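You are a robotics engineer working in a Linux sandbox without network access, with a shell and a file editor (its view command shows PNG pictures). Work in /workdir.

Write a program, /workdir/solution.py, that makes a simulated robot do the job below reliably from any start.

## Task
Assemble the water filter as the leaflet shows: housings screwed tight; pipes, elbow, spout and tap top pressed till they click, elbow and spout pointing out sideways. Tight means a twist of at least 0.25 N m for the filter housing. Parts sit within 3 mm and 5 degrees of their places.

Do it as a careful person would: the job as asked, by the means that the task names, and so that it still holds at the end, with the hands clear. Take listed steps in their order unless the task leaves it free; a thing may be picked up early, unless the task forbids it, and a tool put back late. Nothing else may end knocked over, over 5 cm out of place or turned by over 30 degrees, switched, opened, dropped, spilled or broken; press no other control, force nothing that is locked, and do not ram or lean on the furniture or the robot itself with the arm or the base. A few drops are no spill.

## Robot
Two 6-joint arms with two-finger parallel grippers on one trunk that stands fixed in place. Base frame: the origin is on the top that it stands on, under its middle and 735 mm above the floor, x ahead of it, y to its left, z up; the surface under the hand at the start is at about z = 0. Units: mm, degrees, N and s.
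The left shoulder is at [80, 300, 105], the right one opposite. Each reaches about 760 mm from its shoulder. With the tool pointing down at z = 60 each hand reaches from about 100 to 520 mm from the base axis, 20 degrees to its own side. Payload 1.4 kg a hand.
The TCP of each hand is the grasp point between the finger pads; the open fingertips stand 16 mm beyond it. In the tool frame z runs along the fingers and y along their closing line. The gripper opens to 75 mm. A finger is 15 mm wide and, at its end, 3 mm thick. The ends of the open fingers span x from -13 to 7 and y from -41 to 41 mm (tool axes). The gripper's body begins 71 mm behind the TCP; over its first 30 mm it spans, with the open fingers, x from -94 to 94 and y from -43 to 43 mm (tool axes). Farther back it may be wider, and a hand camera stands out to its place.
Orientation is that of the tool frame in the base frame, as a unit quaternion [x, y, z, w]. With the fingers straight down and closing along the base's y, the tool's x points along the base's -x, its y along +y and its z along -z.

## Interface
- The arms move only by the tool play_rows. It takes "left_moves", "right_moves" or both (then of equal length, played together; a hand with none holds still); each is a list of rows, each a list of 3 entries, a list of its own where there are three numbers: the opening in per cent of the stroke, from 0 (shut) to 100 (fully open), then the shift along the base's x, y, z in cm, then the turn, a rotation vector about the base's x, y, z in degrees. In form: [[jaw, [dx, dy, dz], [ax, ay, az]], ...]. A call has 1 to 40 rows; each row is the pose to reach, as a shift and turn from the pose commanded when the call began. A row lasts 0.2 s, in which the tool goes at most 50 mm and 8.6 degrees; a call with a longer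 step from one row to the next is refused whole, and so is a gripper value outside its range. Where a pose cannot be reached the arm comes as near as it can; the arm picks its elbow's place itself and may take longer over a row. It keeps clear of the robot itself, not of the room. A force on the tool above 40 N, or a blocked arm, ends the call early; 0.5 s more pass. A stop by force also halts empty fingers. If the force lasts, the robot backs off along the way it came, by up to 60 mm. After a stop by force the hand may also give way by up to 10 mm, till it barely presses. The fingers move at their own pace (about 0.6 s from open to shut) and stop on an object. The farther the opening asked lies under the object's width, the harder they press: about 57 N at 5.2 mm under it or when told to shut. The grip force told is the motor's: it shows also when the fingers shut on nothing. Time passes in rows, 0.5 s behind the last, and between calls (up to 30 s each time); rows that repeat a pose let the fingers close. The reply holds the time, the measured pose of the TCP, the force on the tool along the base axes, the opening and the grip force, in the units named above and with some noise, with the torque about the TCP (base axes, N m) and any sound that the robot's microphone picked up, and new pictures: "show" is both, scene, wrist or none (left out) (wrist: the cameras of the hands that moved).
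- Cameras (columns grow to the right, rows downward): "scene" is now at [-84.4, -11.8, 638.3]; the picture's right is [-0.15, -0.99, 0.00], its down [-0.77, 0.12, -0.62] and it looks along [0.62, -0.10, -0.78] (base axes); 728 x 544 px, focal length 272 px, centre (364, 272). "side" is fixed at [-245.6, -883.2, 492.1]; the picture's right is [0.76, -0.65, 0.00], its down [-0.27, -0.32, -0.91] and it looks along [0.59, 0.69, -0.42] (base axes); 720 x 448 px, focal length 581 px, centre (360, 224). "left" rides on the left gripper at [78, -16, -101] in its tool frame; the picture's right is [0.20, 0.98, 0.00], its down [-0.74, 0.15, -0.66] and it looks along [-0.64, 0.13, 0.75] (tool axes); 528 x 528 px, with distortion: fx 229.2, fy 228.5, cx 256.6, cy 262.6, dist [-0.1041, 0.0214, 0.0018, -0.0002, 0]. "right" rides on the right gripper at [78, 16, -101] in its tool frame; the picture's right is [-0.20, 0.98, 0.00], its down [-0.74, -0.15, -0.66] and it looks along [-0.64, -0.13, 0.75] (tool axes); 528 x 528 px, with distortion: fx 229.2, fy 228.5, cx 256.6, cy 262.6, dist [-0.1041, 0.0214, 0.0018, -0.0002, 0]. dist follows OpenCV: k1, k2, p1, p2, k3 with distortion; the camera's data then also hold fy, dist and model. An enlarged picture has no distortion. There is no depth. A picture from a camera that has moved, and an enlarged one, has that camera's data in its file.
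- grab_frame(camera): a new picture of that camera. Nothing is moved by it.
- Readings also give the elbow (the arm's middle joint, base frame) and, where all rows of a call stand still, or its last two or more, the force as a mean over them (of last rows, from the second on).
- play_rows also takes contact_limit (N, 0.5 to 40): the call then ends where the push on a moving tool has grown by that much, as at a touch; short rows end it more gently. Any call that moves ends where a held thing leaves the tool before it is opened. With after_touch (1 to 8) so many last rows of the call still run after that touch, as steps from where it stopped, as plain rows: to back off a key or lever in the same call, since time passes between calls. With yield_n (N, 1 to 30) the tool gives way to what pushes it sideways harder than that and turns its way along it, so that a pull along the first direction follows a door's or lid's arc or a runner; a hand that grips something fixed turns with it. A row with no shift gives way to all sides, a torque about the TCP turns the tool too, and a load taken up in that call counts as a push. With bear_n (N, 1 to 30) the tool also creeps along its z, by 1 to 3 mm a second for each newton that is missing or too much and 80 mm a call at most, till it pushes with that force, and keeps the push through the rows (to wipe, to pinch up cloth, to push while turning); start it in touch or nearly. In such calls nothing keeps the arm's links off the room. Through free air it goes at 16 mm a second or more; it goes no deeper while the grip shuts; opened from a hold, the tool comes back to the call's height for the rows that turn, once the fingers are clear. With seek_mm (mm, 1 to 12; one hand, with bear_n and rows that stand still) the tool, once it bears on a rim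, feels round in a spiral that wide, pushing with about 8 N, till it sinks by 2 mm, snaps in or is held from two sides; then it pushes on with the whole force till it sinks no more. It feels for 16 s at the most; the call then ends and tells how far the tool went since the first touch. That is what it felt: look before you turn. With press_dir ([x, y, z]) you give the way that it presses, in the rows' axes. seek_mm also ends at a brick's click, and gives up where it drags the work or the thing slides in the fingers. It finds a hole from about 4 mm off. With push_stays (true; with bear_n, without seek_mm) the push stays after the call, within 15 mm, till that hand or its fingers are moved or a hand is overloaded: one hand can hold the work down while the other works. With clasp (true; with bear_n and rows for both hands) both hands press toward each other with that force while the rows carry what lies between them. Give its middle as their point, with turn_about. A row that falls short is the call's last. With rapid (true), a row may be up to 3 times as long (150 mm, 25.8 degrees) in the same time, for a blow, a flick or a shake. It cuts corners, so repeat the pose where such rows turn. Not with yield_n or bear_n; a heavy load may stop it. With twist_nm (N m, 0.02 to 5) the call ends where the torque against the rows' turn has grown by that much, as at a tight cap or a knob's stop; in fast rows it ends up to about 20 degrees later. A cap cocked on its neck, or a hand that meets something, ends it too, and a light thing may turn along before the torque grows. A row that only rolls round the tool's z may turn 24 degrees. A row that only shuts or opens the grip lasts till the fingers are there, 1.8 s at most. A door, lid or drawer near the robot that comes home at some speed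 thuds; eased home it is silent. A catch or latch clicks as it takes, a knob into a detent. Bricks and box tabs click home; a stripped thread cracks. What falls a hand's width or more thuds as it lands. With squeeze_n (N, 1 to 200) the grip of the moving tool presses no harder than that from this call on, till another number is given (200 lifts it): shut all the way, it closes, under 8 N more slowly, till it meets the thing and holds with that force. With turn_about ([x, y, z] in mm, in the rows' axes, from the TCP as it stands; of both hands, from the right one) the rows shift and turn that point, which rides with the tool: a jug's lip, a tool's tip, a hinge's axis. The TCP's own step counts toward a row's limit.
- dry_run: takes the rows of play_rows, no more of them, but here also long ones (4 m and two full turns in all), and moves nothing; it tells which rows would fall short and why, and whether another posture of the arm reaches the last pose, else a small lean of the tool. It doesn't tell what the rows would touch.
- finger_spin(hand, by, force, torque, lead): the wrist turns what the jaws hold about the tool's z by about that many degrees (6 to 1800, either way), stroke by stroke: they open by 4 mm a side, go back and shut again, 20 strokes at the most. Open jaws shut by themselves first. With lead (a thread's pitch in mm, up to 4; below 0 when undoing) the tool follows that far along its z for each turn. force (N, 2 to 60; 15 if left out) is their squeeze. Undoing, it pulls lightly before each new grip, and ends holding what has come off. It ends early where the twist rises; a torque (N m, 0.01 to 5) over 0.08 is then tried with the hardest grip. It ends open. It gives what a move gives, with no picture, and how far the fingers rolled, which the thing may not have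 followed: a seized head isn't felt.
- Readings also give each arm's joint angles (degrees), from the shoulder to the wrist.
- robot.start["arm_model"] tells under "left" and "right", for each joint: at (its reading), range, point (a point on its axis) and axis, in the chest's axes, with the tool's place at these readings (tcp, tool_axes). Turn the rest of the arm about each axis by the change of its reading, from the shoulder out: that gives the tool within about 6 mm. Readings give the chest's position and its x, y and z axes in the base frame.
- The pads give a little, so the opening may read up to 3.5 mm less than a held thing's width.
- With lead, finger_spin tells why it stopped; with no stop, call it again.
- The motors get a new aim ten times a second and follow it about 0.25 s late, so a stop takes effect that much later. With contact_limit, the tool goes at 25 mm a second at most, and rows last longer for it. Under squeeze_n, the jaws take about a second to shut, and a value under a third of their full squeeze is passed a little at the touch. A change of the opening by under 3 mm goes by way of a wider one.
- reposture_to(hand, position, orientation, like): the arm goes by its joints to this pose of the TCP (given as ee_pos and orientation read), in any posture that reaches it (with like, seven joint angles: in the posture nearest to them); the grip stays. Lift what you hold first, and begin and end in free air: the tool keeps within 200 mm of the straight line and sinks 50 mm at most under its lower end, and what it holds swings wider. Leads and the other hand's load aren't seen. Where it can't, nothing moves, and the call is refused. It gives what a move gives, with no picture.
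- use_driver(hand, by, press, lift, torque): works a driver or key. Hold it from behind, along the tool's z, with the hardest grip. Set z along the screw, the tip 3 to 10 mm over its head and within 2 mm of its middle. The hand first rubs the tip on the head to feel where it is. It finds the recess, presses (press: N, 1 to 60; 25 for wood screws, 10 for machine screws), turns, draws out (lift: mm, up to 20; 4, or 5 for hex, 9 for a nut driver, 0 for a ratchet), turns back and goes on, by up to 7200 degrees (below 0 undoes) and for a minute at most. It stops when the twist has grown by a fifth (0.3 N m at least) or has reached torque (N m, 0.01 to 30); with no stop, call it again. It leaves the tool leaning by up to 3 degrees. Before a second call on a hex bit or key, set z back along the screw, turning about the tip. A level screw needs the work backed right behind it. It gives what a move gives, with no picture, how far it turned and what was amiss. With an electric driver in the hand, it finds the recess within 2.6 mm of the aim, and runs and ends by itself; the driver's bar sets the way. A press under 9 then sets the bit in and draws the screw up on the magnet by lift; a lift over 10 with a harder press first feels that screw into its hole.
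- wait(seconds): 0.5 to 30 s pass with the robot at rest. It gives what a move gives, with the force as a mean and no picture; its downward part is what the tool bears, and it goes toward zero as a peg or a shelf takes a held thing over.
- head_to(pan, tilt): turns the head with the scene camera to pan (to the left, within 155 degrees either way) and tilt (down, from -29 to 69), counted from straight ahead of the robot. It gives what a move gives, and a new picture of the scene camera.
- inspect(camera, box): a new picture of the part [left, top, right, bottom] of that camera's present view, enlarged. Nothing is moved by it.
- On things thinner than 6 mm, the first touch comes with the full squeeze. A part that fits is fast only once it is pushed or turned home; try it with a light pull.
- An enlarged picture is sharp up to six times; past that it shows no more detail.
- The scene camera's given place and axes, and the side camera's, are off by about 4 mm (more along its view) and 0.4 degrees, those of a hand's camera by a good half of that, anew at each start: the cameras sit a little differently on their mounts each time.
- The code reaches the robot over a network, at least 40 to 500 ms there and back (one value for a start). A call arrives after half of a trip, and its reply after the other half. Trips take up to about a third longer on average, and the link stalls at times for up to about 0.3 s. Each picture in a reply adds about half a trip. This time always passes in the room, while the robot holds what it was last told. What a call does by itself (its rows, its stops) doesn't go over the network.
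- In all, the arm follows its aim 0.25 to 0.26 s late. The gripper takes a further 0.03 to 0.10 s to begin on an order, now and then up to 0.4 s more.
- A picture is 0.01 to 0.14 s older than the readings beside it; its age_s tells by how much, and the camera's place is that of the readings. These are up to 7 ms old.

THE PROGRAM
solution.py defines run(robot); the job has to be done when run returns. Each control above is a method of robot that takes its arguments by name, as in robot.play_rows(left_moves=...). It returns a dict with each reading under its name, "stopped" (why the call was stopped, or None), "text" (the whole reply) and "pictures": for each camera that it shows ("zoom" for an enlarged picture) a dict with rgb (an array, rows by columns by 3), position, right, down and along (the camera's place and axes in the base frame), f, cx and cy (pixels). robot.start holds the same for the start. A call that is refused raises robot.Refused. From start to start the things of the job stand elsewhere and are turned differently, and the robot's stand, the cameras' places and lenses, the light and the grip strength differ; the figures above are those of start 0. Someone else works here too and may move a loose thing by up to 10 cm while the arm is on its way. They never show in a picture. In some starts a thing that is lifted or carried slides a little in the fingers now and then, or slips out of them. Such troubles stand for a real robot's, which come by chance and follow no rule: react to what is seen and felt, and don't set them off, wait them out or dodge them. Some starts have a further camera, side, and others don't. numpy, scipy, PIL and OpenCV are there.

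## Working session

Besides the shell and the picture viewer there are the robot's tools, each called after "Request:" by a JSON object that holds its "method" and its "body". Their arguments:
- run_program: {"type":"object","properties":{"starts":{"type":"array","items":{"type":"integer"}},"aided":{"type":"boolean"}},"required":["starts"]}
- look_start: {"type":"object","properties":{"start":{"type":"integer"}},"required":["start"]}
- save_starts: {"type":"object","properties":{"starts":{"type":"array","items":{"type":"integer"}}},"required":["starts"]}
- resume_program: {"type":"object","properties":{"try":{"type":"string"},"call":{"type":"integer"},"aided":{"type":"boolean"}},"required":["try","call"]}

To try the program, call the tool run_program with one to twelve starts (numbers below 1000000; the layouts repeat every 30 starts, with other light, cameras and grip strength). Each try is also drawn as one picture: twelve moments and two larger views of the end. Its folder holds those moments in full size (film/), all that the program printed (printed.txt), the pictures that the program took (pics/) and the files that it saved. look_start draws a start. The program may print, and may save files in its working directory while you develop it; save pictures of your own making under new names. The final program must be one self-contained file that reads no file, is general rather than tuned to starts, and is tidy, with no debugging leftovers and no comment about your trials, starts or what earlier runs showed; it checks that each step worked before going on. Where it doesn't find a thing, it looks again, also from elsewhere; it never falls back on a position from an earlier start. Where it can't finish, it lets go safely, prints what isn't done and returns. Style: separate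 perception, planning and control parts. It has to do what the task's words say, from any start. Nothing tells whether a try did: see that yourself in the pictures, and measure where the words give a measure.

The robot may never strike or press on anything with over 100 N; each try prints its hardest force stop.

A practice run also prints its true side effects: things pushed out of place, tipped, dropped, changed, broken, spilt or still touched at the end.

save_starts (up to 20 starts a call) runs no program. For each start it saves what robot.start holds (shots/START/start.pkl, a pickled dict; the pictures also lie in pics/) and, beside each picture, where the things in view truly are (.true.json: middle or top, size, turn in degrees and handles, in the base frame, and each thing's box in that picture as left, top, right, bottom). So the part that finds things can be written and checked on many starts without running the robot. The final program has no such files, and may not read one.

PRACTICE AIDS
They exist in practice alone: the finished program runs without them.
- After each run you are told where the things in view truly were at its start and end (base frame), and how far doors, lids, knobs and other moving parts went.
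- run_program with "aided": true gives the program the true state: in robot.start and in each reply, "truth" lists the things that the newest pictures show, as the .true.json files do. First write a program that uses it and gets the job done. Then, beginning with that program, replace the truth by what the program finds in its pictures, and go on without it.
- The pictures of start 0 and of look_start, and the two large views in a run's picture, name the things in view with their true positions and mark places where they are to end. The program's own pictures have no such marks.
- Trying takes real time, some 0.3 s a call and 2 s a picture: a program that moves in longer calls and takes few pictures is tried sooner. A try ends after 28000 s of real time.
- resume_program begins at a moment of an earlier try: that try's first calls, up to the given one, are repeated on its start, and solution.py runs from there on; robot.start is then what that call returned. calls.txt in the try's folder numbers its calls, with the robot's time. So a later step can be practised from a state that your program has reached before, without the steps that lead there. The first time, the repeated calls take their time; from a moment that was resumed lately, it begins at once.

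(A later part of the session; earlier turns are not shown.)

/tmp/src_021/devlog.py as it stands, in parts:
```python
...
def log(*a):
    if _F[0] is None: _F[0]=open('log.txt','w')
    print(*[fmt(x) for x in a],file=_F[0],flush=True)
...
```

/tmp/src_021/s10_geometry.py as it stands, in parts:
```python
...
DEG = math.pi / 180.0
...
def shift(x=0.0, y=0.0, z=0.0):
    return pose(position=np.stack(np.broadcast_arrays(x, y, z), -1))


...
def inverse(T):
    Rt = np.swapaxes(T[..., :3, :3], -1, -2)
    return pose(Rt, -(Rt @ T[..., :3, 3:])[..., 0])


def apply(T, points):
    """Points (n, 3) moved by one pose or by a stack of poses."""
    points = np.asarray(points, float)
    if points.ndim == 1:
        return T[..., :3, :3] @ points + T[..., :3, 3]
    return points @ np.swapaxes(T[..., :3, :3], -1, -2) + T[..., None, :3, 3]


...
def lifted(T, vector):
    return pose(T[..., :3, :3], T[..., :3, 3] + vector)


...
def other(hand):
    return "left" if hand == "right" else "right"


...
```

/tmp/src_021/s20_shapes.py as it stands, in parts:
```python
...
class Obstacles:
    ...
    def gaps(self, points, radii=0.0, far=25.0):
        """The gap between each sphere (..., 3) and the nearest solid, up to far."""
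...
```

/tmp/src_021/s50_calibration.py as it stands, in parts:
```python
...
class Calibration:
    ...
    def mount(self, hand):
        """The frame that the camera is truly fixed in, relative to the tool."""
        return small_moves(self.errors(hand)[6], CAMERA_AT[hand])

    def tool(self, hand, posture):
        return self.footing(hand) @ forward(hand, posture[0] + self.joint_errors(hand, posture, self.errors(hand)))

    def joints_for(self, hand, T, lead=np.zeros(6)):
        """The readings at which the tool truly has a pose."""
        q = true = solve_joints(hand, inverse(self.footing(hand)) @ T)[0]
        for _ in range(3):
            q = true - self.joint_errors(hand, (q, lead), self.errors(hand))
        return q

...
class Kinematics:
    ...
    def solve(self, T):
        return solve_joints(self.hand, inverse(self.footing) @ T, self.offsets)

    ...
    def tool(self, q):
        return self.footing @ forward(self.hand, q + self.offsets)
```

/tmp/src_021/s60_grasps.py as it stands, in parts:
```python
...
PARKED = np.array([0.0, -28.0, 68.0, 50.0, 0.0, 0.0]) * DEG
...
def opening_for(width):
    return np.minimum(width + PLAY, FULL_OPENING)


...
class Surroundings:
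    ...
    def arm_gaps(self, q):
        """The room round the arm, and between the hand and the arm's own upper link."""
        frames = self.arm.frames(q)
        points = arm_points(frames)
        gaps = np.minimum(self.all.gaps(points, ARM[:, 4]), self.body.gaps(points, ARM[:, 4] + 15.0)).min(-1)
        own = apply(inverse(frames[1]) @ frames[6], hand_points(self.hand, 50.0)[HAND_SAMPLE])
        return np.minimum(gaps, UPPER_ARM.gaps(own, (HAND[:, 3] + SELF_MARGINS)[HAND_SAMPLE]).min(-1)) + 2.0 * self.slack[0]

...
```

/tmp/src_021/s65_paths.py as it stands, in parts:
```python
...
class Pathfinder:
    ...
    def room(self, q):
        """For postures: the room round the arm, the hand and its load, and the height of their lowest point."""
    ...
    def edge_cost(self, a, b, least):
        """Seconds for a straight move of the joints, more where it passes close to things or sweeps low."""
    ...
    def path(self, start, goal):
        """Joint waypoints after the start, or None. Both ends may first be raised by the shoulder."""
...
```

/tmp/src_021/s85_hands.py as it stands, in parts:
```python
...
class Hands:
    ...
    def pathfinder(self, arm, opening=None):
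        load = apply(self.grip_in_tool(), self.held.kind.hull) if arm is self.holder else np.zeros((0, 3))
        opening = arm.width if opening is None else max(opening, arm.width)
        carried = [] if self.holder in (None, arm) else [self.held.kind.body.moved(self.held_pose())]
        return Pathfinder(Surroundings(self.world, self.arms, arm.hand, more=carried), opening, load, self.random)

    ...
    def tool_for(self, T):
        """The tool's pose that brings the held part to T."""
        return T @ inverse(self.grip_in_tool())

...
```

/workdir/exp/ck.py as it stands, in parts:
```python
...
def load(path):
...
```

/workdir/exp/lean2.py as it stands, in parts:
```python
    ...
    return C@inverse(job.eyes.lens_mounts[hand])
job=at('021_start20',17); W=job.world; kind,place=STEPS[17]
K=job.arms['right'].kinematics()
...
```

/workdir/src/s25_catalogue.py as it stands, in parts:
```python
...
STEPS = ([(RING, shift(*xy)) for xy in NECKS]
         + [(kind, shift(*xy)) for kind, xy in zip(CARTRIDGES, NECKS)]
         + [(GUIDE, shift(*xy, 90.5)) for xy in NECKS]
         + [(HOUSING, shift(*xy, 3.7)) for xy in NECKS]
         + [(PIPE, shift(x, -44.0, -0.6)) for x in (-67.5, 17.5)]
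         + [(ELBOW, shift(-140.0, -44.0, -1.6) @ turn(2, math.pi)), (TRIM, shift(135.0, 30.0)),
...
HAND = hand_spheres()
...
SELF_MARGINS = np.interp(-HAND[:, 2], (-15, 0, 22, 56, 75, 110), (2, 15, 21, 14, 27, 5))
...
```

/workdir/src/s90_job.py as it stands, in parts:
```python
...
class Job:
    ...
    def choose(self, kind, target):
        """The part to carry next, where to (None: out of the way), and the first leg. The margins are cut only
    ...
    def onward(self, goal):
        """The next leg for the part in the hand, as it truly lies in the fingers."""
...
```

```bash
cd /workdir; cat src/s25_catalogue.py; cat exp/ed.py; cat exp/ck.py; cat exp/t2.py
```

```text
from s20_shapes import *  #DEV

# ======================================================================================
# CATALOGUE: the parts, the base, the work board and the robot's own body.
# A part's frame has its origin at the bottom and z up, as it stands once it is fitted.
# ======================================================================================


def tipped(*degrees, axis=0):
    return [turn(axis, angle * DEG) for angle in degrees]


class Kind:
    """A sort of part.
    grips: (a, b, half width, closing direction or None for any) lines along which it may be pinched.
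    rests: the ways it lies on a flat top. shaky: for each, what it costs to leave it so.
    leans: further ways to look for it.
    entry: how far it slides into its place. hover: the height above its place from which it is lowered.
    drop: how far above its place it may be let go. finish: what makes it fast. pinned: it enters by a pin.
    play: how far it may lie aside in its place. sure: the share of its outline that a clear sighting shows.
    weight: in newtons, where it is enough to bend the arm."""

    def __init__(self, name, solids, colour, grips, rests, entry, drop, leans=(), twin=None, is_round=True,
                 hover=None, finish=None, body=None, sure=0.55, pinned=False, shaky=None, play=0.8, weight=0.0):
        self.name, self.shape, self.colour, self.grips, self.weight = name, Shape(solids), colour, grips, weight
        self.rests, self.leans, self.is_round, self.finish, self.sure = rests, list(leans), is_round, finish, sure
        self.entry, self.drop, self.hover, self.pinned = entry, drop, hover or entry + 13.0, pinned
        self.leeway, self.shaky, self.play = 0.0 if finish else drop - 3.0, shaky or [0.0] * len(rests), play
        self.twins = np.array([np.eye(4)] + ([] if twin is None else [twin]))
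        self.body = Rods.of(body) if body else self.shape.rods
        self.hull = thinned(self.shape.skin, np.clip(self.shape.reach / 5, 4.0, 10.0))
        self.corners = self.shape.skin[ConvexHull(self.shape.skin).vertices]

    def equals(self, steps):
        """Moves that leave the part looking the same."""
        spins = turn(2, np.arange(steps if self.is_round else 1) * 2 * math.pi / steps)
        return (self.twins[:, None] @ spins).reshape(-1, 4, 4)

    def apart(self, A, B):
        """The distance and the angle between two poses of the part."""
        best = []
        for twin in self.twins:
            C = A @ twin
            angle = angle_between(C[:3, 2], B[:3, 2]) if self.is_round else norm(difference(C, B)[3:])
            best.append((angle, norm(apply(C, self.shape.middle) - apply(B, self.shape.middle))))
        return min(best)[::-1]

    def levelled(self, T):
        """The pose turned about the part's middle to the nearest way of lying on a flat top."""
        up, ups = T[2, :3], (np.array(self.rests)[:, None] @ self.twins)[..., 2, :3].reshape(-1, 3)
        if self.is_round:
            ups = np.c_[np.outer(norm(ups[:, :2]), unit(up[:2] + 1e-9)), ups[:, 2]]
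        nearest = ups[(ups @ up).argmax()]
        rotation = exp_rotation(unit(np.cross(nearest, up)) * angle_between(nearest, up))
        return T @ pose(rotation, self.shape.middle - rotation @ self.shape.middle)


def end_for_end(length):
    return shift(z=length) @ turn(0, math.pi)


def cartridge_kind(name, tint):
    return Kind(name, [rod(0, 100, 18.05, tint, bore=6.1)], tint, [(30, 100, 18.0, None)], tipped(0, 90),
                entry=24.1, drop=3.0, twin=end_for_end(100.0), weight=0.7)


def spout_solids():
    arc = [(31.2 - 31.2 * math.cos(t), 0, 141 + 31.2 * math.sin(t)) for t in np.linspace(0, math.pi, 11)]
    bends = [(0, 0, 53)] + arc + [(62.4, 0, 126)]
    return ([rod(0, 14, 4.7, CHROME, rims=(1, 0)), rod(14, 45.3, 12.1, CHROME), rod(45.3, 53, 12.1, CHROME, 5.2, rims=(0, 0))]
            + [rod(a, b, 4.65, CHROME, rims=(0, b is bends[-1])) for a, b in zip(bends, bends[1:])])


def pipe_solids():
    solids = [rod((-14.5, 0, 26.4), (14.5, 0, 26.4), 6.0, BLUE, rims=(0, 0))]
    for x in (-20, 20):
        solids += [rod((x, 0, 0), (x, 0, 13.2), 3.85, BLUE, rims=(1, 0)), rod((x, 0, 13.2), (x, 0, 34.5), 6.5, NEUTRAL)]
    return solids


RING = Kind("seal ring", [rod(0, 4.6, 29.5, RED, bore=24.7)], RED, [(0, 4.6, 29.5, None)], tipped(0),
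            entry=16.9, drop=9.0, leans=tipped(15, 30, 45, 60, 80), twin=end_for_end(4.6), sure=0.65)
SEDIMENT = cartridge_kind("white sediment cartridge", WHITE)
CARBON = cartridge_kind("black carbon cartridge", BLACK)
RESIN = cartridge_kind("orange resin cartridge", ORANGE)
CARTRIDGES = (SEDIMENT, CARBON, RESIN)
GUIDE = Kind("top guide", [rod(0, 9.5, 5.4, NEUTRAL, rims=(1, 0)), rod(9.5, 19.8, 16.0, NEUTRAL),
                           rod(19.8, 23, 16.0, NEUTRAL, 13.0, rims=(0, 1))], NEUTRAL,
             [(9.5, 19.8, 16.0, None)], tipped(0, 41.5, 90, 180), entry=9.5, drop=5.2, pinned=True, play=2.0)
HOUSING = Kind("housing", [rod(0, 16, 27.6, BLUE, bore=25.4), rod(16, 96.7, 27.2, ANY, rims=(0, 0), clear=True),
                           rod(96.7, 116, 27.4, BLUE), rod(116, 119, 27.4, BLUE, 24.5, rims=(0, 1))], BLUE,
               [(40, 116, 27.4, None)], tipped(0, 90, 180), entry=13.2, drop=10.2, hover=122.0, finish="screw",
               body=[rod(0, 119, 27.6, BLUE)], sure=0.43, weight=0.7)
PIPE = Kind("link pipe", pipe_solids(), BLUE,
            [((-13, 0, 26.4), (13, 0, 26.4), 6.0, None), (13.2, 34.5, 26.5, EX)]
            + [((x - 3.5, 0, 17.25), (x + 3.5, 0, 17.25), 17.25, EZ) for x in (-20, 20)], tipped(0, 90, 180),
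            entry=10.2, drop=5.0, leans=tipped(60, 120), twin=turn(2, math.pi), is_round=False, finish="click",
            sure=0.5, pinned=True, shaky=(25.0, 0.0, 2.0))
ELBOW = Kind("elbow", [rod(0, 0.7, 3.2, GREEN, 3.87, rims=(1, 0)), rod(0.7, 13.9, 3.87, GREEN, rims=(SOFT, 0)),
                       rod(13.9, 36.4, 7.37, GREEN, rims=(1, SOFT)), rod(36.4, 38.0, 7.37, GREEN, 6.1, rims=(0, 1)),
                       rod((5, 0, 29), (25.6, 0, 29), 5.37, GREEN, rims=(0, SOFT)),
                       rod((25.6, 0, 29), (26.5, 0, 29), 5.37, GREEN, 4.5, rims=(0, 1))], GREEN,
             [(13.9, 36.6, 7.4, None), ((9.6, 0, 24.2), (9.6, 0, 33.8), 17.0, EX), (1.0, 11.3, 3.9, EX),
              ((11.3, 0, 29), (25.6, 0, 29), 5.35, EZ), ((-3.6, 0, 19), (3.6, 0, 19), 19.0, EZ)],
             [turn(0, side * 90 * DEG) @ turn(2, side * -4.4 * DEG) for side in (1, -1)] + tipped(180),
             entry=11.2, drop=5.0, leans=tipped(0, 55, -55) + tipped(-90, axis=1), is_round=False, finish="click",
             pinned=True, shaky=(0.0, 0.0, 6.0),
             body=[rod(0, 13.9, 3.9, GREEN), rod(13.9, 37.7, 7.4, GREEN), rod((5, 0, 29), (26.5, 0, 29), 5.35, GREEN)])
TRIM = Kind("trim ring", [rod(0, 11.5, 20.0, CHROME, bore=10.65)], CHROME, [(0, 11.5, 20.0, None)], tipped(0),
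            entry=12.8, drop=6.0, leans=tipped(25, 50), twin=end_for_end(11.5), sure=0.52, play=1.5)
SPOUT = Kind("spout", spout_solids(), CHROME, [(22, 45.3, 12.0, None), (55, 96, 4.7, None)], tipped(93, -93),
             entry=14.0, drop=5.0, is_round=False, finish="click", sure=0.42, pinned=True, weight=0.55)
SPOUT_STEM = Shape(spout_solids()[:4])
TAP = Kind("tap top", [rod(0, 20, 16.0, BLUE, bore=4.0, bores=(1, 0)), rod(20, 22, 16.0, BLUE, 14.0, rims=(0, 1))],
           BLUE, [(0, 20, 16.0, None)], tipped(0, 90, 180), entry=13.9, drop=6.0, leans=tipped(25), finish="click")
POINTERS = (ELBOW, SPOUT)

# The base's frame: origin in the middle of its top, x toward the spout.
NECKS = [(x, 27.0) for x in (-110.0, -25.0, 60.0)]
SOCKETS = [(x, -44.0) for x in (-140.0, -87.5, -47.5, -2.5, 37.5)]
BASE_HEIGHT = 36.7
BASE_BLOCK = Block.box((-165, -70, -BASE_HEIGHT), (165, 70, 0))


def upright(xy, height, radius, bore=0.0, foot=0.0, tint=NEUTRAL, rims=(1, 1)):
    return rod((*xy, foot), (*xy, height), radius, tint, bore=bore, rims=rims, bores=(0, 1))


def base_shape():
    solids = [upright(xy, 16.9, 23.75, 19.4) for xy in NECKS] + [upright(xy, 24.1, 5.42, rims=(0, 1)) for xy in NECKS]
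    solids += [upright(xy, 9.6, 8.43, 4.3) for xy in SOCKETS] + [upright((135, 30), 12.8, 9.9, 5.33)]
    solids += [upright((135, -40), 3.5, 11.0), upright((135, -40), 16.4, 3.6, foot=3.5, tint=ANY, rims=(0, 1))]
    lines = [((-158, s * 69.85, -2.9), (158, s * 69.85, -2.9), s * EY, EZ, NEUTRAL) for s in (1, -1)]
    lines += [((s * 164.7, -63, -2.9), (s * 164.7, 63, -2.9), s * EX, EZ, NEUTRAL) for s in (1, -1)]
    return Shape(solids, lines, [Block.box((-162, -67, -BASE_HEIGHT), (162, 67, -3.5))])


def box_rim(low, high, radius):
    """Rods along the twelve edges of a box."""
    corners = np.array(list(itertools.product(*zip(low, high))), float)
    return Rods.of([rod(a, b, radius, ANY) for a, b in itertools.combinations(corners, 2) if np.sum(a != b) == 1])


BASE = base_shape()
BASE_RIM = box_rim((-163, -68, 2 - BASE_HEIGHT), (163, 68, -2), 5.0)

# The leaflet's steps in their order: the kind of part and its place on the base.
STEPS = ([(RING, shift(*xy)) for xy in NECKS]
         + [(kind, shift(*xy)) for kind, xy in zip(CARTRIDGES, NECKS)]
         + [(GUIDE, shift(*xy, 90.5)) for xy in NECKS]
         + [(HOUSING, shift(*xy, 3.7)) for xy in NECKS]
         + [(PIPE, shift(x, -44.0, -0.6)) for x in (-67.5, 17.5)]
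         + [(ELBOW, shift(-140.0, -44.0, -1.6) @ turn(2, math.pi)), (TRIM, shift(135.0, 30.0)),
            (SPOUT, shift(135.0, 30.0, -1.2)), (TAP, shift(135.0, -40.0, 2.5))])

# Where a part can be stood upright and loose, to be taken anew: on the base, and in the holders of the board.
BASE_SOCKETS = {ELBOW: [shift(-140.0, -44.0, 1.0), shift(135.0, 30.0, -1.1)], SPOUT: [shift(135.0, 30.0, -1.2)]}
SMALL_HOLDERS = [(6.2, -214.9), (6.2, -254.9), (6.2, -299.9), (6.2, -339.9), (8.2, -406.8)]
BOARD_SOCKETS = {ELBOW: [shift(*xy) for xy in SMALL_HOLDERS],
                 PIPE: [shift(6.2, y) @ turn(2, math.pi / 2) for y in (-234.9, -319.9)]}
THREAD_PITCH, THREAD_TURNS = 3.0, 3.0

# The board's frame: origin on its top, x away from the robot. Holders, leaflet and walls are fixed to it.
BOARD_TOP = 12.0
BOARD_BLOCK = Block.box((-133.5, -449, -60), (371, 449, 0))
LEAFLET_BLOCK = Block([(x, y, z) for y in (-19, -443) for x, z in ((177, 0), (330, 264), (371, 264), (371, 0))])
HOLDERS = [[upright((-78.8, y), 12.3, 11.15, 6.1) for y in (225.1, 310.2, 395.2)],
           [upright(xy, 10.6, 9.9, 4.7) for xy in SMALL_HOLDERS], [upright((96.4, -240.0), 31.5, 17.0, 12.6)]]
SOCKET_HOLDERS = Shape(HOLDERS[1] + HOLDERS[2])
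RAILS = [rod((x, y - 31, 4.4), (x, y + 31, 4.4), 3.6, NEUTRAL) for x in (-95.5, -63.0) for y in (-225, -310, -395)]
BOARD = Shape(sum(HOLDERS, []), [((-133.3, -440, -1), (-133.3, 440, -1), -EX, EZ, ANY),
                                 ((371.4, 20, -1), (371.4, 440, -1), EX, EZ, ANY),
                                 ((-120, 449.1, -1), (360, 449.1, -1), EY, EZ, ANY),
                                 ((-120, -449.1, -1), (150, -449.1, -1), -EY, EZ, ANY),
                                 ((177.1, -20, 2), (177.1, -441, 2), -EZ, -EX, NEUTRAL)])
BOARD_RIM = Rods.of([rod((*a, -5), (*b, -5), 6.0, ANY) for a, b in zip(
    ((-133, -449), (-133, 449), (371, 620), (371, -449)), ((-133, 449), (371, 449), (371, -449), (-133, -449)))])
TABLE_HALF_WIDTH = 620.0
BOARD_SOLIDS = ([BOARD_BLOCK, LEAFLET_BLOCK, Rods.of(RAILS)] + [Rods.of(group) for group in HOLDERS]
                + [Block.box((372, -2000, -500), (900, 2000, 1500)),
                   Block.box((-1500, TABLE_HALF_WIDTH + 5, -500), (900, 2000, 1500))])

# What stands still in the robot's frame: the table, the head's pole and the feet of the arms.
TABLE_BLOCK = Block.box((-2000, -2000, -500), (2000, 2000, 0))
ROBOT_SOLIDS = [Rods.of([rod((0, 0, 0), (0, 0, 40), 58, ANY), rod((0, 0, 0), (-90, 0, 700), 34, ANY)])]
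for foot in ARM_FOOT.values():
    ROBOT_SOLIDS += [Block.box(foot + (-38, -105, -5), foot + (42, 105, 8)),
                     Rods.of([rod(foot, foot + (0, 0, 70), 46, ANY)])]

# The hand in the tool frame. A finger by its sections: z, the x of its back edge, its thickness.
FINGER_FRONT, FINGER_TIP, FULL_OPENING = 6.5, 16.0, 75.0
FINGER_SECTIONS = np.array([(16, -8, 3), (8, -13, 4.5), (0, -20, 6), (-10, -29, 8), (-23, -40, 12), (-42, -61, 18),
                            (-53, -96, 23), (-68, -96, 23)], float)


def finger_back(z):
    return np.interp(-z, -FINGER_SECTIONS[:, 0], FINGER_SECTIONS[:, 1])


def hand_spheres():
    """Rows of x, y, z, radius, the finger that the sphere moves with, and the gap to leave round it."""
    rows = []
    for z in (14.4, 10.5, 5.5, -1.5, -10.5, -22.0, -37.0, -56.0):
        r = np.interp(-z, -FINGER_SECTIONS[:, 0], FINGER_SECTIONS[:, 2]) / 2
        back, front = finger_back(z) + r, FINGER_FRONT - r
        rows += [(x, side * r, z, r, side, np.interp(-z, (-10, 20, 56), (0.7, 2.0, 4.0))) for side in (1, -1)
                 for x in np.linspace(back, front, 2 + int((front - back) / max(5.0, 2.2 * r)))]
    rows += [(x, y, -75, 15, 0, 4) for x in (-80, -56, -32, -9) for y in (-29, 0, 29)]
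    rows += [(-44, 0, z, 30, 0, 5) for z in (-105, -135, -165)] + [(-80, 0, -97, 17, 0, 5)]
    rows += [(x, 0, -116 + 0.1 * x, 11, 0, 4) for x in (-5, 15, 35, 55)] + [(78, 0, -104, 22, 0, 4)]
    return np.array(rows, float)


HAND = hand_spheres()
FINGERTIPS = HAND[:, 2] > 0.0
HAND_SAMPLE = (np.arange(len(HAND)) % 3 == 0) | (HAND[:, 2] < -90.0)
# The robot refuses to bring the hand's spheres nearer than this to its own body.
SELF_MARGINS = np.interp(-HAND[:, 2], (-15, 0, 22, 56, 75, 110), (2, 15, 21, 14, 27, 5))
CAMERA_SIDE = {"left": -16.0, "right": 16.0}
# Spheres that cover the arm: the link that they ride on, x, y, z, radius.
ARM = np.array([(1, 0, 0, z, 46) for z in (130, 195, 264)] + [(2, -55, 0, z, 42) for z in (15, 70, 130, 190)]
               + [(2, -60, y, 245, 36) for y in (-18, 18)] + [(3, 0, 0, 40, 36), (3, 0, 0, 74, 36), (3, -55, 0, 74, 34)], float)


def hand_points(hand, opening):
    """The centres of the hand's spheres in the tool frame, for one opening or for several."""
    points = HAND[:, :3] + np.asarray(opening, float)[..., None, None] / 2 * HAND[:, 4:5] * EY
    points[..., 1] += CAMERA_SIDE[hand] * np.clip((HAND[:, 0] + 5) / 83, 0, 1) * (HAND[:, 2] < -100)
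    return points


def arm_points(frames):
    return np.stack([apply(frames[int(row[0])], row[1:4]) for row in ARM], -2)


def arm_solid(hand, q):
    """A whole arm as rods; the last one stands for the fingers."""
    f = link_frames(hand, q)
    ends = [((0, 0, 0, 50), (0, 20, 0, 105), 46), ((1, 0, 0, -25), (1, 0, 0, 290), 46), ((2, -55, 0, -20), (2, -60, 0, 270), 42),
            ((3, 0, 0, 0), (3, -15, 0, 100), 46), ((6, -44, 0, -166), (6, -44, 0, -55), 62),
            ((6, -10, 0, -112), (6, 96, 0, -104), 34), ((6, -12, 0, -60), (6, -4, 0, 16), 52)]
    return Rods.of([rod(apply(f[a[0]], a[1:]), apply(f[b[0]], b[1:]), radius, ANY) for a, b, radius in ends])


@functools.lru_cache(maxsize=64)
def finger_screens(opening):
    """The two fingers as solids that hide things from the hand's camera, a little larger than they are."""
    front = [(x, y, z + 2.0 * (z > 15)) for z, back, thick in FINGER_SECTIONS[:6]
             for x in (back - 2.0, FINGER_FRONT + 1.5) for y in (-0.8, thick + 2.0)]
    rear = [(x, y, z) for x in (-98, FINGER_FRONT + 1.5) for y in (-1, 25) for z in (-48, -70)]
    return [Block((np.array(corners) + (0, opening / 2, 0)) * (1, side, 1)) for side in (1, -1) for corners in (front, rear)]
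def sub(f,a,b,n=1):
    f='/workdir/src/'+f if not f.startswith('/') else f
    s=open(f).read(); assert s.count(a)>=1,(f,a); open(f,'w').write(s.replace(a,b) if n==0 else s.replace(a,b,n))
def cut(f,a,b,new):
    f='/workdir/src/'+f if not f.startswith('/') else f
    s=open(f).read(); i=s.index(a); j=s.index(b,i) if b else len(s); open(f,'w').write(s[:i]+new+s[j:])
import os,sys
os.environ['OMP_NUM_THREADS']=os.environ['OPENBLAS_NUM_THREADS']='1'
sys.path.insert(0,'/workdir/src'); os.chdir('/workdir/exp')
import numpy as np, pickle
np.set_printoptions(precision=1,suppress=True,linewidth=170)
import s90_job as J
from s90_job import *
import devlog
def load(path):
    g=vars(J); names=devlog._named(g)
    names.update({k:v for k,v in g.items() if isinstance(v,type)})
    class R: Refused=RuntimeError
    names['robot']=R(); names['none']={}
    class U(pickle.Unpickler):
        def persistent_load(s,k): return names[k]
        def find_class(s,m,n): return g[n] if n in g and isinstance(g[n],type) and 'numpy' not in m and 'scipy' not in m else super().find_class(m,n)
    job=U(open('/workdir/runs/'+path,'rb')).load(); W=job.world
    if not hasattr(W,'holders'):
        W.holders=W.board
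        for p in W.parts: p.doubt=int(p.doubtful); p.misses=0
    return job
def route(R):
    leg=R.best()
    if leg is None: return 'NONE take=%s'%R.can_take()
    tables={(way,hand):np.array([stop[way][hand].by_grasp() for stop in R.stops]).reshape(-1,len(g)) for way in (0,1) for hand,g in R.grasps.items()}
    legs,cost=R.cheapest(tables); out=[f'{cost:.1f}']
    for hand,grasp,take,leave,_,_ in legs:
        d=lambda o:(lambda k:f"tilt{angle_between(o.tool(k)[:3,2],-EZ)/DEG:.0f} c{o.cost[k]:.1f} at{o.part_pose(k)[:3,3].round()} up{o.part_pose(k)[2,:3].round(1)}{'S' if o.seated else ''}")(o.best_for(grasp))
        g=R.grasps[hand]
        out.append(f"  {hand} w{g.width[grasp]:.0f} gc{g.cost[grasp]:.1f} z{g.T[grasp][:3,2].round(1)}: {d(take[0]) if take[0] is not None else ''} > {d(leave[0])}")
    return '\n'.join(out)
import ctypes, fcntl, random, traceback
ctypes.CDLL('libc.so.6').mallopt(-3, 1 << 20)
_survey = Eyes.survey
def _locked(self, *a, **k):
    files = [open(f'/tmp/survey{i}.lock', 'w') for i in range(4)]
    for f in files:
        try: fcntl.flock(f, fcntl.LOCK_EX | fcntl.LOCK_NB); break
        except OSError: pass
    else: fcntl.flock(random.choice(files), fcntl.LOCK_EX)
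    try: return _survey(self, *a, **k)
    finally: [f.close() for f in files]
Eyes.survey = _locked
def things(tap):
    t = tap.truth
    if t is None: return []
    if isinstance(t, dict): t = t.get('things', None) or sum([v['things'] if isinstance(v, dict) else v for v in t.values() if isinstance(v, (dict, list))], [])
    return [e for e in t if isinstance(e, dict) and 'centre' in e]
def verdict(job, tap):
    seen = {}
    for x in (-130, 0, 135):
        job.eyes.scene_zoom(apply(job.world.base, np.array(list(itertools.product((x - 45, x + 45), (-70, 60), (0, 110))))))
        seen.update({(e['name'], tuple(e['centre'])): e for e in things(tap)})
    base = [e for e in seen.values() if e['name'] == 'filter base']
    if not base: return log('no truth', str(tap.truth)[:300])
    B = pose(position=base[0]['centre']) @ turn(2, base[0]['yaw'] * DEG)
    log('TRUTH base', base[0]['centre'], base[0]['yaw'], base[0]['tilt'], '|', ' | '.join(f"{e['name'].split()[-1][:5]} {apply(inverse(B), np.array(e['centre'])).round().astype(int).tolist()} y{wrap((e['yaw'] - base[0]['yaw']) * DEG) / DEG:.0f} t{e['tilt']}" for e in sorted(seen.values(), key=lambda e: e['name']) if e is not base[0]))
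def run(robot):
    tap = Tap(robot); job = Job(tap); job.begin(52.0)
    steps(job, tap, ORDER)
def steps(job, tap, order):
    failed, t0 = [], tap.time
    for k in order:
        kind, place = STEPS[k]
        log("STEP", k, kind.name, now()); checkpoint(job, globals())
        tap.deadline = min(tap.time + (520 if kind in (HOUSING, ELBOW, SPOUT) or k == 0 else 300), t0 + 2500)
        try: done = job.fit(kind, place)
        except TimeoutError: done = False
        except Exception: done = False; log(traceback.format_exc())
        if not done:
            failed.append(k); log("FAILED", k); tap.deadline = tap.time + 90
            try: job.leave()
            except Exception: log(traceback.format_exc()); break
            if len(failed) > 2 or tap.time > t0 + 2500: break
    tap.deadline = 1e9
    job.leave(); verdict(job, tap)
    log("END", now()); print('failed', failed, 'last', k)
ORDER=range(18)
```

```bash
cd /workdir; cat src/s70_arm.py; cat exp/why.py | head -40
```

```text
from s65_paths import *  #DEV
from devlog import log, show, now, checkpoint, restore, Tap  #DEV

# ======================================================================================
# CONTROL, ONE ARM: rows for the robot, with the joints' friction and sag allowed for.
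# ======================================================================================

JOINT_STIFFNESS = np.array([80.0, 80.0, 80.0, 10.0, 10.0, 10.0])
FRICTION_BAND = np.array([0.35, 0.62, 0.75, 0.5, 0.5, 0.42]) * DEG


class Trouble(Exception):
    """A step did not go as planned."""


class Stopped(Trouble):
    """The robot ended a move early."""


def row_load(a, b):
    """The share of a row's longest step that lies between two tool poses."""
    step = difference(a, b)
    return max(norm(step[:3]) / 47.0, norm(step[3:]) / (8.1 * DEG))


class Arm:
    """q is what the joints read, aim what their motors were last told; both follow the robot's replies.
    payload: the weight of what the hand holds."""

    def __init__(self, robot, hand, calibration):
        self.robot, self.hand, self.calibration = robot, hand, calibration
        self.opening, self.heard, self.payload = FULL_OPENING, [], 0.0
        self.note(robot.start)
        self.aim, self.signs, self.in_step = self.q, np.ones(6), True
        self.forget_play()

    def forget_play(self):
        """For each joint, the aim leads the reading by sag + sign * band; both are learnt on the way."""
        self.play_model = np.c_[np.zeros(6), FRICTION_BAND]
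        self.play_spread = np.tile(np.diag([0.3 * DEG, 0.15 * DEG]) ** 2, (6, 1, 1))
        self.learnt_at = self.q

    def note(self, reply):
        self.q = solve_joints(self.hand, pose_from_reading(reply, self.hand))[0]
        self.lead_per_newton = self.strain(np.r_[EZ, 0, 0, 0], apply(forward(self.hand, self.q), 20.0 * EZ), self.q)
        self.width, self.time = reply[self.hand + "_width"], reply["time"]
        self.heard += re.findall(r"[a-z]+", str(reply.get("heard", "")))
        self.reply = reply  #DEV

    @property
    def posture(self):
        return self.q, (self.aim - self.q) / DEG

    @property
    def tool(self):
        return self.calibration.tool(self.hand, self.posture)

    @property
    def camera_frame(self):
        return self.tool @ self.calibration.mount(self.hand)

    @property
    def eye(self):
        return apply(self.tool, CAMERA_AT[self.hand])

    def clicked(self):
        """Whether a catch has been heard to take, and not to come undone since."""
        return [sound for sound in self.heard if sound in ("snap", "click", "pop")][-1:] in (["snap"], ["click"])

    def kinematics(self):
        return self.calibration.kinematics(self.hand)

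    def lead(self, signs):
        return self.play_model[:, 0] + signs * self.play_model[:, 1] + self.payload * self.lead_per_newton

    def joints_for(self, tool, signs=0.0):
        return self.calibration.joints_for(self.hand, tool, self.lead(signs) / DEG)

    def synchronise(self, q=None):
        """Makes the commanded pose known again by commanding it outright, or else does so after the next move."""
        self.aim = self.q if q is None else q
        T = forward(self.hand, self.aim)
        try:
            self.note(self.robot.reposture_to(hand=self.hand, position=T[:3, 3].tolist(),
                                              orientation=Rotation.from_matrix(T[:3, :3]).as_quat().tolist()))
            self.in_step = True
        except self.robot.Refused:
            self.in_step = False

    def play(self, aims, opening=None, **options):
        """Plays joint aims as rows, with further rows put in where a step is too long.
        The fingers open at once, but narrow only in the last rows."""
        before, rows = self.opening, [self.aim]
        self.opening = before if opening is None else float(np.clip(opening, 0.0, FULL_OPENING))
        for aim in np.clip(aims, JOINT_LOW - 1.3 * DEG, JOINT_HIGH + 1.3 * DEG):
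            count = math.ceil(row_load(forward(self.hand, rows[-1]), forward(self.hand, aim)) * 1.02) or 1
            rows += list(np.linspace(rows[-1], aim, count + 1)[1:])
        rows = rows[1:]
        while rows:
            steps = [difference(T, forward(self.hand, self.aim)) for T in forward(self.hand, np.array(rows[:40]))]
            steps = list(itertools.takewhile(lambda step: norm(step[3:]) < 160 * DEG, steps))
            jaws = [max(self.opening, before * (len(rows) - k > 3)) * 100.0 / FULL_OPENING for k in range(len(steps))]
            moves = [[jaw, (step[:3] / 10).tolist(), (step[3:] / DEG).tolist()] for jaw, step in zip(jaws, steps)]
            reply = self.robot.play_rows(**{self.hand + "_moves": moves}, **options)
            self.note(reply)
            self.aim, rows = rows[len(steps) - 1], rows[len(steps):]
            if reply["stopped"]:
                self.synchronise()
                raise Stopped(f"the {self.hand} arm was stopped: {reply['stopped']}")
            if "out of reach" in reply["text"]:
                self.synchronise()
                raise Trouble(f"the {self.hand} arm fell short of a pose")

    def travel(self, waypoints, opening=None):
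        """Straight moves of the joints through free air, eased at every corner."""
        corners = [self.aim] + [q for q, before in zip(waypoints, [self.q] + list(waypoints)) if np.abs(q - before).max() > 1e-4]
        if len(corners) < 2:
            return
        last = corners[-1] - (corners[-2] if len(corners) > 2 else self.q)
        self.signs = np.where(np.abs(last) > 0.3 * DEG, np.sign(last), self.signs)
        corners[-1] = corners[-1] + self.lead(self.signs * ramp(np.abs(last), 0.1 * DEG, 0.5 * DEG))
        aims = []
        for a, b in zip(corners, corners[1:]):
            poses = forward(self.hand, np.linspace(a, b, 13))
            loads = np.cumsum([0.0] + [max(row_load(*pair), np.abs(b - a).max() / (144 * DEG), 1e-6) for pair in zip(poses, poses[1:])])
            count = math.ceil(loads[-1] + 1.3)
            speeds = np.minimum(1.0, np.minimum(0.5 + 0.5 * np.arange(count), 0.25 + 0.45 * np.arange(count)[::-1]))
            shares = np.interp(np.cumsum(speeds) / speeds.sum() * loads[-1], loads, np.linspace(0.0, 1.0, 13))
            aims += list(a + shares[:, None] * (b - a))
        self.play(aims, opening)
        if not self.in_step:
            self.synchronise(self.aim)

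    def slide(self, goal, speed=60.0, opening=None):
        """Moves the tool on a straight line to a true pose."""
        start = self.tool
        count = max(2, math.ceil(row_load(start, goal) * 235.0 / speed))
        line = np.array([self.joints_for(between(start, goal, share)) for share in np.arange(count + 1) / count])
        travel = line[-1] - line[0]
        moving = np.abs(travel) > 0.25 * DEG
        self.signs = np.where(moving, np.sign(travel), self.signs)
        line = line[1:] + self.joints_for(goal, self.signs) - line[-1]
        self.play(line + np.where(moving, self.lead(self.signs), self.aim - self.q), opening)

    def glide(self, goal, run_up, free=True):
        """Comes exactly to a true pose from the one that lies off it by the vector run_up. Every joint ends by
        moving one way, against its friction, whose lead is known. free: nothing is in the way, so that the
        error tells about the joints. Returns what is left of the error."""
        travel = self.joints_for(goal) - self.joints_for(lifted(goal, run_up))
        signs = np.where(np.abs(travel) > 0.15 * DEG, np.sign(travel), self.signs)
        end = self.joints_for(goal, signs)
        spare = signs * np.maximum(0.45 * DEG - signs * travel, 0.0)
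        start = end - travel - spare
        behind = signs * (start - self.q) > -0.1 * DEG
        aims = [start + self.lead(np.where(behind, signs, -signs))] * (1 if behind.all() else 3)
        left = np.linspace(1.0, 0.0, 6 + int(norm(run_up) / 9))[1:, None]
        line = np.array([self.joints_for(lifted(goal, run_up * share ** 1.6), signs) for share in left[:, 0]])
        self.play(aims + list(line - spare * left ** 2.5 + self.lead(signs)))
        self.signs = signs
        miss = difference(self.tool, goal)
        log("   glide", miss[:3], "dq", (self.q - end) * signs / DEG)  #DEV
        if free:
            self.learn_play()
        return miss

    def home_in(self, goal, run_up, free):
        """Glides to just short of a pose, which teaches it the joints' sag there, and then to the pose."""
        way = unit(run_up)
        self.glide(lifted(goal, 7.0 * way), run_up - 7.0 * way)
        return self.glide(goal, 10.0 * way, free)

    def learn_play(self):
        """Learns from where the joints have come to rest. If that is far off, the command itself has drifted."""
        self.play_spread[:, 0, 0] += (0.04 * DEG) ** 2 + (0.4 * DEG * min(norm(self.q - self.learnt_at), 1.0)) ** 2
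        causes, surprise = np.c_[np.ones(6), self.signs], self.aim - self.q - self.lead(self.signs)
        pull = np.einsum("jab,jb->ja", self.play_spread, causes)
        variance = np.sum(pull * causes, 1) + (0.06 * DEG) ** 2
        self.play_model += pull * (surprise / variance)[:, None]
        self.play_spread -= pull[:, :, None] * pull[:, None] / variance[:, None, None]
        self.learnt_at = self.q
        if (np.abs(surprise) > 0.6 * DEG + 2.0 * np.sqrt(variance)).any() or np.abs(self.play_model[:, 0]).max() > 1.1 * DEG:
            log("   drift", surprise / DEG, self.play_model[:, 0] / DEG)  #DEV
            self.synchronise()
            self.forget_play()

    def signs_along(self, travel):
        """Which way each joint's friction works during a motion of the joints; 0 for those that hardly move."""
        return np.clip(travel / (0.12 * np.abs(travel).max() + 1e-9), -1.0, 1.0)

    def strain(self, load, point, q):
        """The lead of the aims that makes the motors put a force and a torque on a point."""
        return joint_effects(self.hand, q, point).T @ (load * (1e-3, 1e-3, 1e-3, 1.0, 1.0, 1.0)) / JOINT_STIFFNESS

    def bear(self, load, point, step, rows=3):
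        """Leans on the work with a force and a torque, and follows it by a small step if it gives way.
        Returns by how much the point shifted and turned."""
        before, travel = self.tool, np.linalg.solve(joint_effects(self.hand, self.q, point), step)
        aim = self.q + travel + self.lead(self.signs_along(travel)) + self.strain(load, point, self.q)
        self.play(np.linspace(self.aim, aim, rows + 1)[1:])
        return difference(self.tool @ inverse(before) @ pose(position=point), pose(position=point))

    def relax(self):
        """Takes the push off the work."""
        calm = self.q + self.lead(0.0)
        self.play([(self.aim + calm) / 2, calm])

    def grip(self, opening, **options):
        self.play([self.aim] * 2, opening, **options)

    def follow(self, tools, **options):
        """Moves the tool through true poses, one a row, with the friction of each joint allowed for."""
        line = np.array([self.joints_for(tool) for tool in tools])
        signs = np.array([self.signs_along(step) for step in np.gradient(line, axis=0)])
        self.signs = np.where(np.abs(signs[-1]) > 0.5, np.sign(signs[-1]), self.signs)
        self.play([q + self.lead(s) for q, s in zip(line, signs)], **options)
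from ck import *
import glob
def at(run,step):
    for l in open(f'/workdir/runs/{run}/log.txt'):
        if l.startswith(f'STEP {step} '): call=l.split('[call ')[1].split()[0]
    job=load(f'{run}/ck/{call}.pkl')
    for a in job.arms.values(): a.q=PARKED
    return job
def full(o):
    while not o.checked.all(): o.check(np.zeros(len(o.grasps)),400)
    return np.nonzero(o.cost<NEVER)[0]
def tilts(o,ok):
    if not len(ok): return ''
    t=angle_between(o.tool(ok)[:,:3,2],-EZ)/DEG
    return f'tilt {t.min():.0f}..{t.max():.0f} mincost {o.cost[ok].min():.1f}'
if __name__=='__main__':
    job=at(sys.argv[1],int(sys.argv[2])); W=job.world; kind,place=STEPS[int(sys.argv[2])]
    print('base',W.base[:3,3],math.atan2(W.base[1,0],W.base[0,0])/DEG,'place',(W.base@place)[:3,3],'yb',W.board[1,3])
    for p in W.loose(kind):
        print('part',p.middle,'up',p.T[2,:3]); R=Router(W,job.arms,p,W.base@place); print(route(R))
        for h in HANDS:
            for n,o in (('first',R.first[h]),('last',R.last[h])):
                ok=full(o); print('  ',h,n,len(o.cost),len(ok),tilts(o,ok))
```

```bash
cd /workdir; for s in 20 25 41 47; do echo == $s; grep -n -B3 "no free way" runs/021_start$s/log.txt | cut -c1-170; done | head -70
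```

```text
== 20
540-   sight 0.66 chi 0 [0.91 -0.32 0.68] [0.08 -0.03 -0.09] #151
541-STEP 12 link pipe [call 558 t 1115 cpu 78 mem 314]
542-  leg right 2.75 final tilt 21 > 21 w 12.00 at [482.8 -131.4 29.5] [call 558 t 1115 cpu 81 mem 314]
543: TROUBLE there is no free way for the right arm [call 558 t 1115 cpu 81 mem 314]
== 25
743-   gripped 30.70 of 32.00
744-   held 0.57 [-1.26 -0.71 2.04] [0.42 -1.35 0.07] #199
745-  onward 0.08 final [148.5 -123.6 43.3] [-0.03 -0.07 1.00]
746: TROUBLE there is no free way for the right arm [call 688 t 1470 cpu 124 mem 469]
== 41
774-  entered [0.48 0.03 12.7] of 14.00
775-  push 3.50 [-1.05 -1.31 5.94] read [-0.40 -0.60 2.40] 8.70
776-  leg right 9.51 final tilt 75 > 75 w 9.40 at [355.5 -147.5 133.4] [call 771 t 1805 cpu 116 mem 480]
777: TROUBLE there is no free way for the right arm [call 771 t 1805 cpu 117 mem 480]
--
784-   socketed #240
785-   examined spout (1.31) moved [-0.34 2.59 0.19] 3.78
786-  leg right 33.07 stop tilt 60 > 60 w 9.40 at [355.2 -144.9 133.6] [call 787 t 1831 cpu 119 mem 480]
787: TROUBLE there is no free way for the right arm [call 787 t 1831 cpu 119 mem 480]
--
793-   socketed #250
794-   examined spout (1.22) moved [0.35 -1.53 0.93] 2.62
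795-  leg right 18.86 stop tilt 45 > 44 w 9.40 at [355.5 -146.4 134.5] [call 803 t 1860 cpu 122 mem 480]
796: TROUBLE there is no free way for the right arm [call 803 t 1860 cpu 123 mem 480]
== 47
625-   gripped 11.70 of 12.00
626-   held 0.53 [0.21 -0.95 0.57] [-0.00 1.38 1.99] #177
627-  onward 1.61 final [240.8 -76.2 45.4] [-0.02 -0.01 1.00]
628: TROUBLE there is no free way for the right arm [call 639 t 1361 cpu 115 mem 327]
--
747-   gripped 37.90 of 40.00
748-   held 0.68 [-0.67 -0.22 -0.20] [-0.39 -0.26 0.04] #231
749-  onward 0.00 final [123.7 -151.0 43.4] [-0.01 -0.01 1.00]
750: TROUBLE there is no free way for the right arm [call 775 t 1669 cpu 165 mem 327]
--
802-   gripped 23.60 of 24.00
803-   held 0.51 [-2.08 0.95 3.30] [3.04 0.68 -1.64] #256
804-  onward 4.21 final [123.5 -151.9 42.5] [-0.01 -0.01 1.00]
805: TROUBLE there is no free way for the right arm [call 832 t 1776 cpu 181 mem 468]
```

```bash
cd /workdir/exp; cat > nf.py <<'E'
from ck import *
def at(run,step):
    for l in open(f'/workdir/runs/{run}/log.txt'):
        if l.startswith(f'STEP {step} '): call=l.split('[call ')[1].split()[0]
    return load(f'{run}/ck/{call}.pkl')
def detail(P,q):
    tools=P.arm.tool(q); pts=apply(tools,P.points)
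    solved,margin=P.arm.solve(tools)
    return f"all {P.around.all.gaps(pts,P.radii).min():.1f} arm {P.around.arm_gaps(q[None])[0]:.1f} body {P.around.body.gaps(pts[:len(HAND)],HAND[:,3]+SELF_MARGINS).min():.1f} margin {margin/DEG:.1f} dq {np.abs(solved-q).max():.3f} q {q/DEG}"
if __name__=='__main__':
    job=at('021_start20',12); W=job.world; kind,place=STEPS[12]
    part,goal,leg=job.choose(kind,W.base@place)
    arm=job.arms[leg.hand]
    so=leg.source@leg.T@shift(z=-leg.back)
    q=arm.joints_for(so)
    print(leg.hand,leg.cost,[ (h,a.q/DEG) for h,a in job.arms.items()])
    job.arms[other(leg.hand)].q=PARKED
    P=job.hands.pathfinder(arm,float(opening_for(leg.width)))
    print('start',detail(P,arm.q)); print('goal',detail(P,q)); print(P.path(arm.q,q), arm.width)
    for r in [(0, 0), (-6, 0), (-14, 0), (-24, 0), (-16, 10), (-34, 14)]:
        print(r,[P.edge_cost(e,e+np.array([0,*r,0,0,0])*DEG,min(2,P.room(np.array([arm.q,q]))[0].min()-1)) for e in (arm.q,q)])
E
python3 nf.py
```

```text
right 2.749719280303586 [('left', array([  0.1, -28.2,  68. ,  49.9,   0.1,  -0. ])), ('right', array([  69.3,  -28.4,  114.3,   75.9,   28.5, -108. ]))]
start all 25.0 arm 25.0 body 25.0 margin 10.0 dq 0.000 q [  69.3  -28.4  114.3   75.9   28.5 -108. ]
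goal all -7.8 arm 25.0 body 25.0 margin 19.2 dq 0.000 q [ 17.6  25.5  84.8  55.  -19.7 -98.8]
None 74.6
(0, 0) [0.0, 0.0]
(-6, 0) [np.float64(0.5495996501709426), 1000.0]
(-14, 0) [np.float64(0.749065850398866), 1000.0]
(-24, 0) [1000.0, 1000.0]
(-16, 10) [np.float64(0.7989324004558467), 1000.0]
(-34, 14) [1000.0, 1000.0]
```

```bash
cd /workdir/exp; cat > nf2.py <<'E'
from nf import *
def sim(run,step):
    job=at(run,step); W=job.world; kind,place=STEPS[step]; H=job.hands
    for a in job.arms.values(): a.q=a.aim=PARKED
    part,goal,leg=job.choose(kind,W.base@place)
    arm=job.arms[leg.hand]
    print(run,step,leg.hand,leg.cost,leg.final)
    arm.q=arm.aim=arm.joints_for(lifted(leg.source@leg.T,leg.lift)); arm.width=leg.width
    H.held,H.holder,H.width,H.back,part.held=part,arm,leg.width,leg.back,True
    H.grip=inverse(H.calibration.mount(arm.hand))@inverse(leg.T)
    leg=job.onward(goal)
    q=arm.joints_for(H.tool_for(lifted(leg.target,leg.rise)))
    P=H.pathfinder(arm)
    print(' start',detail(P,arm.q)); print(' goal',detail(P,q)); print(' path',P.path(arm.q,q) is not None)
    for r in [(-6, 0), (-14, 0), (-24, 0), (-16, 10), (-34, 14)]:
        print('  ',r,[round(P.edge_cost(e,e+np.array([0,*r,0,0,0])*DEG,min(2,P.room(np.array([arm.q,q]))[0].min()-1)),1) for e in (arm.q,q)], detail(P,q+np.array([0,*r,0,0,0])*DEG))
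for a in (('021_start25',15),('021_start47',13),('021_start47',15)): sim(*a)
E
python3 nf2.py; grep -n STEP ../runs/021_start47/log.txt | tail -7 | cut -c1-60
```

```text
021_start25 15 right 1.951602712770161 True
 start all 25.0 arm 17.1 body 25.0 margin 19.0 dq 0.000 q [ -9.7 -20.7 139.2  69.   -2.9  20.8]
 goal all 9.7 arm 25.0 body 25.0 margin 18.7 dq 0.000 q [ 41.1   1.8 111.1  69.3  -3.1  49.9]
 path True
   (-6, 0) [np.float64(0.7), np.float64(1.2)] all 12.0 arm 25.0 body 25.0 margin 18.7 dq 0.000 q [ 41.1  -4.2 111.1  69.3  -3.1  49.9]
   (-14, 0) [np.float64(1.0), np.float64(1.7)] all 21.8 arm 25.0 body 25.0 margin 18.7 dq 0.000 q [ 41.1 -12.2 111.1  69.3  -3.1  49.9]
   (-24, 0) [np.float64(1.4), np.float64(2.0)] all 25.0 arm 25.0 body 25.0 margin 18.7 dq 0.000 q [ 41.1 -22.2 111.1  69.3  -3.1  49.9]
   (-16, 10) [1000.0, np.float64(1.7)] all 25.0 arm 25.0 body 25.0 margin 18.7 dq 0.000 q [ 41.1 -14.2 121.1  69.3  -3.1  49.9]
   (-34, 14) [1000.0, np.float64(2.4)] all 25.0 arm 25.0 body 25.0 margin 18.7 dq 0.000 q [ 41.1 -32.2 125.1  69.3  -3.1  49.9]
021_start47 13 right 4.236288079219809 True
 start all 23.9 arm 25.0 body 25.0 margin 11.5 dq 0.000 q [-31.2  -3.1 136.5  76.5 -23.8  36. ]
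 goal all 2.6 arm 25.0 body 25.0 margin 16.3 dq 0.000 q [  82.6  -10.   132.7   51.5   38.9 -101.7]
 path False
   (-6, 0) [np.float64(0.6), 1000.0] all 0.4 arm 25.0 body 25.0 margin 16.3 dq 0.000 q [  82.6  -16.   132.7   51.5   38.9 -101.7]
   (-14, 0) [np.float64(0.8), 1000.0] all 9.9 arm 25.0 body 25.0 margin 16.3 dq 0.000 q [  82.6  -24.   132.7   51.5   38.9 -101.7]
   (-24, 0) [np.float64(1.1), 1000.0] all 17.3 arm 25.0 body 25.0 margin 16.3 dq 0.000 q [  82.6  -34.   132.7   51.5   38.9 -101.7]
   (-16, 10) [1000.0, 1000.0] all -27.7 arm 25.0 body 25.0 margin 16.3 dq 0.000 q [  82.6  -26.   142.7   51.5   38.9 -101.7]
   (-34, 14) [1000.0, 1000.0] all -32.3 arm 25.0 body 25.0 margin 16.3 dq 0.000 q [  82.6  -44.   146.7   51.5   38.9 -101.7]
495:STEP 11 housing [call 505 t 1059 cpu 98 mem 327]
576:STEP 12 link pipe [call 597 t 1263 cpu 102 mem 327]
618:STEP 13 link pipe [call 632 t 1346 cpu 113 mem 327]
648:STEP 14 elbow [call 665 t 1397 cpu 120 mem 327]
722:STEP 15 trim ring [call 727 t 1539 cpu 148 mem 327]
771:STEP 16 spout [call 802 t 1706 cpu 167 mem 327]
967:STEP 17 tap top [call 1055 t 2122 cpu 230 mem 468]Traceback (most recent call last):
  File "/workdir/exp/nf2.py", line 17, in <module>
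    for a in (('021_start25',15),('021_start47',13),('021_start47',15)): sim(*a)
                                                                         ~~~^^^^
  File "/workdir/exp/nf2.py", line 5, in sim
    part,goal,leg=job.choose(kind,W.base@place)
                  ~~~~~~~~~~^^^^^^^^^^^^^^^^^^^
  File "/workdir/src/s90_job.py", line 98, in choose
    self.find(kind)
    ~~~~~~~~~^^^^^^
  File "/workdir/src/s90_job.py", line 62, in find
    self.look_round()
    ~~~~~~~~~~~~~~~^^
  File "/workdir/src/s90_job.py", line 46, in look_round
    self.eyes.survey(on_base=True)
    ~~~~~~~~~~~~~~~~^^^^^^^^^^^^^^
  File "/workdir/src/s80_eyes.py", line 92, in survey
    self.head = self.scene_view(self.robot.grab_frame(camera="scene")["pictures"]["scene"])
                                ^^^^^^^^^^^^^^^^^^^^^
AttributeError: 'R' object has no attribute 'grab_frame'
```

```bash
cd /workdir; grep -n "leant" runs/021_start47/log.txt runs/020_start17/log.txt runs/019_start17/log.txt runs/021_start27/log.txt | cut -c1-330; head -3 runs/021_start47/calls.txt | cut -c1-200; sed -n 1,55p src/devlog.py | grep -n -A22 "class Tap" | cut -c1-220
```

```text
runs/021_start47/log.txt:23:   TEXT 55 (the left forearm leant on something, up to 12 N stopped in row 8 (left hand): the arm was blocked (forearm on something outside); the commanded pose is now the measured one)
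runs/021_start47/log.txt:852:   TEXT 901 (the right upper arm leant on something, up to 14 N)
runs/021_start47/log.txt:856:   TEXT 907 (the right upper arm leant on something, up to 4 N)
runs/021_start47/log.txt:860:   TEXT 919 (the right upper arm leant on something, up to 10 N)
runs/021_start47/log.txt:884:   TEXT 952 (the right upper arm leant on something, up to 9 N)
runs/020_start17/log.txt:120:   TEXT 165 (the left forearm leant on something, up to 41 N hardest press of base, trunk or arm so far: 36 N stopped in row 24 (left hand): the arm was blocked (forearm on something outside); the commanded pose is now the measured one)
runs/019_start17/log.txt:295:   TEXT 285 (the left forearm leant on something, up to 10 N)
runs/019_start17/log.txt:302:   TEXT 293 (the left forearm leant on something, up to 28 N stopped in row 6 (left hand): the arm was blocked (forearm on something outside); the commanded pose is now the measured one)
runs/019_start17/log.txt:899:   TEXT 1069 (the right upper arm leant on something, up to 5 N heard: thud stopped in row 20 (right hand): the held thing left the tool; the commanded pose is now the measured one)
runs/021_start27/log.txt:1032:   TEXT 997 (the right forearm leant on something, up to 5 N)
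1 4.6 s play_rows
2 5.5 s reposture_to
3 11.5 s play_rows
22:class Tap:
23-    def __init__(self,robot,calls=0):
24-        self._r=robot; self.calls=calls; self.start=robot.start; self.Refused=robot.Refused; self.time=0.; self.deadline=1e9; self.truth=None; _F[2]=self
25-    def __getattr__(self,name):
26-        f=getattr(self._r,name)
27-        def call(**kw):
28-            if self.time>self.deadline and name=='inspect': raise TimeoutError()
29-            self.calls+=1
30-            r=f(**kw); self.time=r.get('time',self.time); self.truth=r.get('truth')
31-            if name not in('inspect','grab_frame','head_to'):
32-                extra=[l[:230] for l in r['text'].split('\n') if l.strip() and not l.startswith(('left_','right_','chest','head ','time','left joints allow','right joints allow','stops so far'))]
33-                if extra: log('   TEXT',self.calls,extra)
34-            return r
35-        return call
36-def now():
37-    t=_F[2]
38-    return f'[call {t.calls} t {t.time:.0f} cpu {time.process_time():.0f} mem {resource.getrusage(0).ru_maxrss//1024}]' if t else ''
39-def _named(g):
40-    out={}
41-    for k,v in g.items():
42-        if isinstance(v,type) and v.__module__==g['View'].__module__ or type(v).__name__ in('Kind','Shape','Block','Rods','Obstacles') or k=='PARKED': out[k]=v
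43-    return out
44-def checkpoint(job,g):
```

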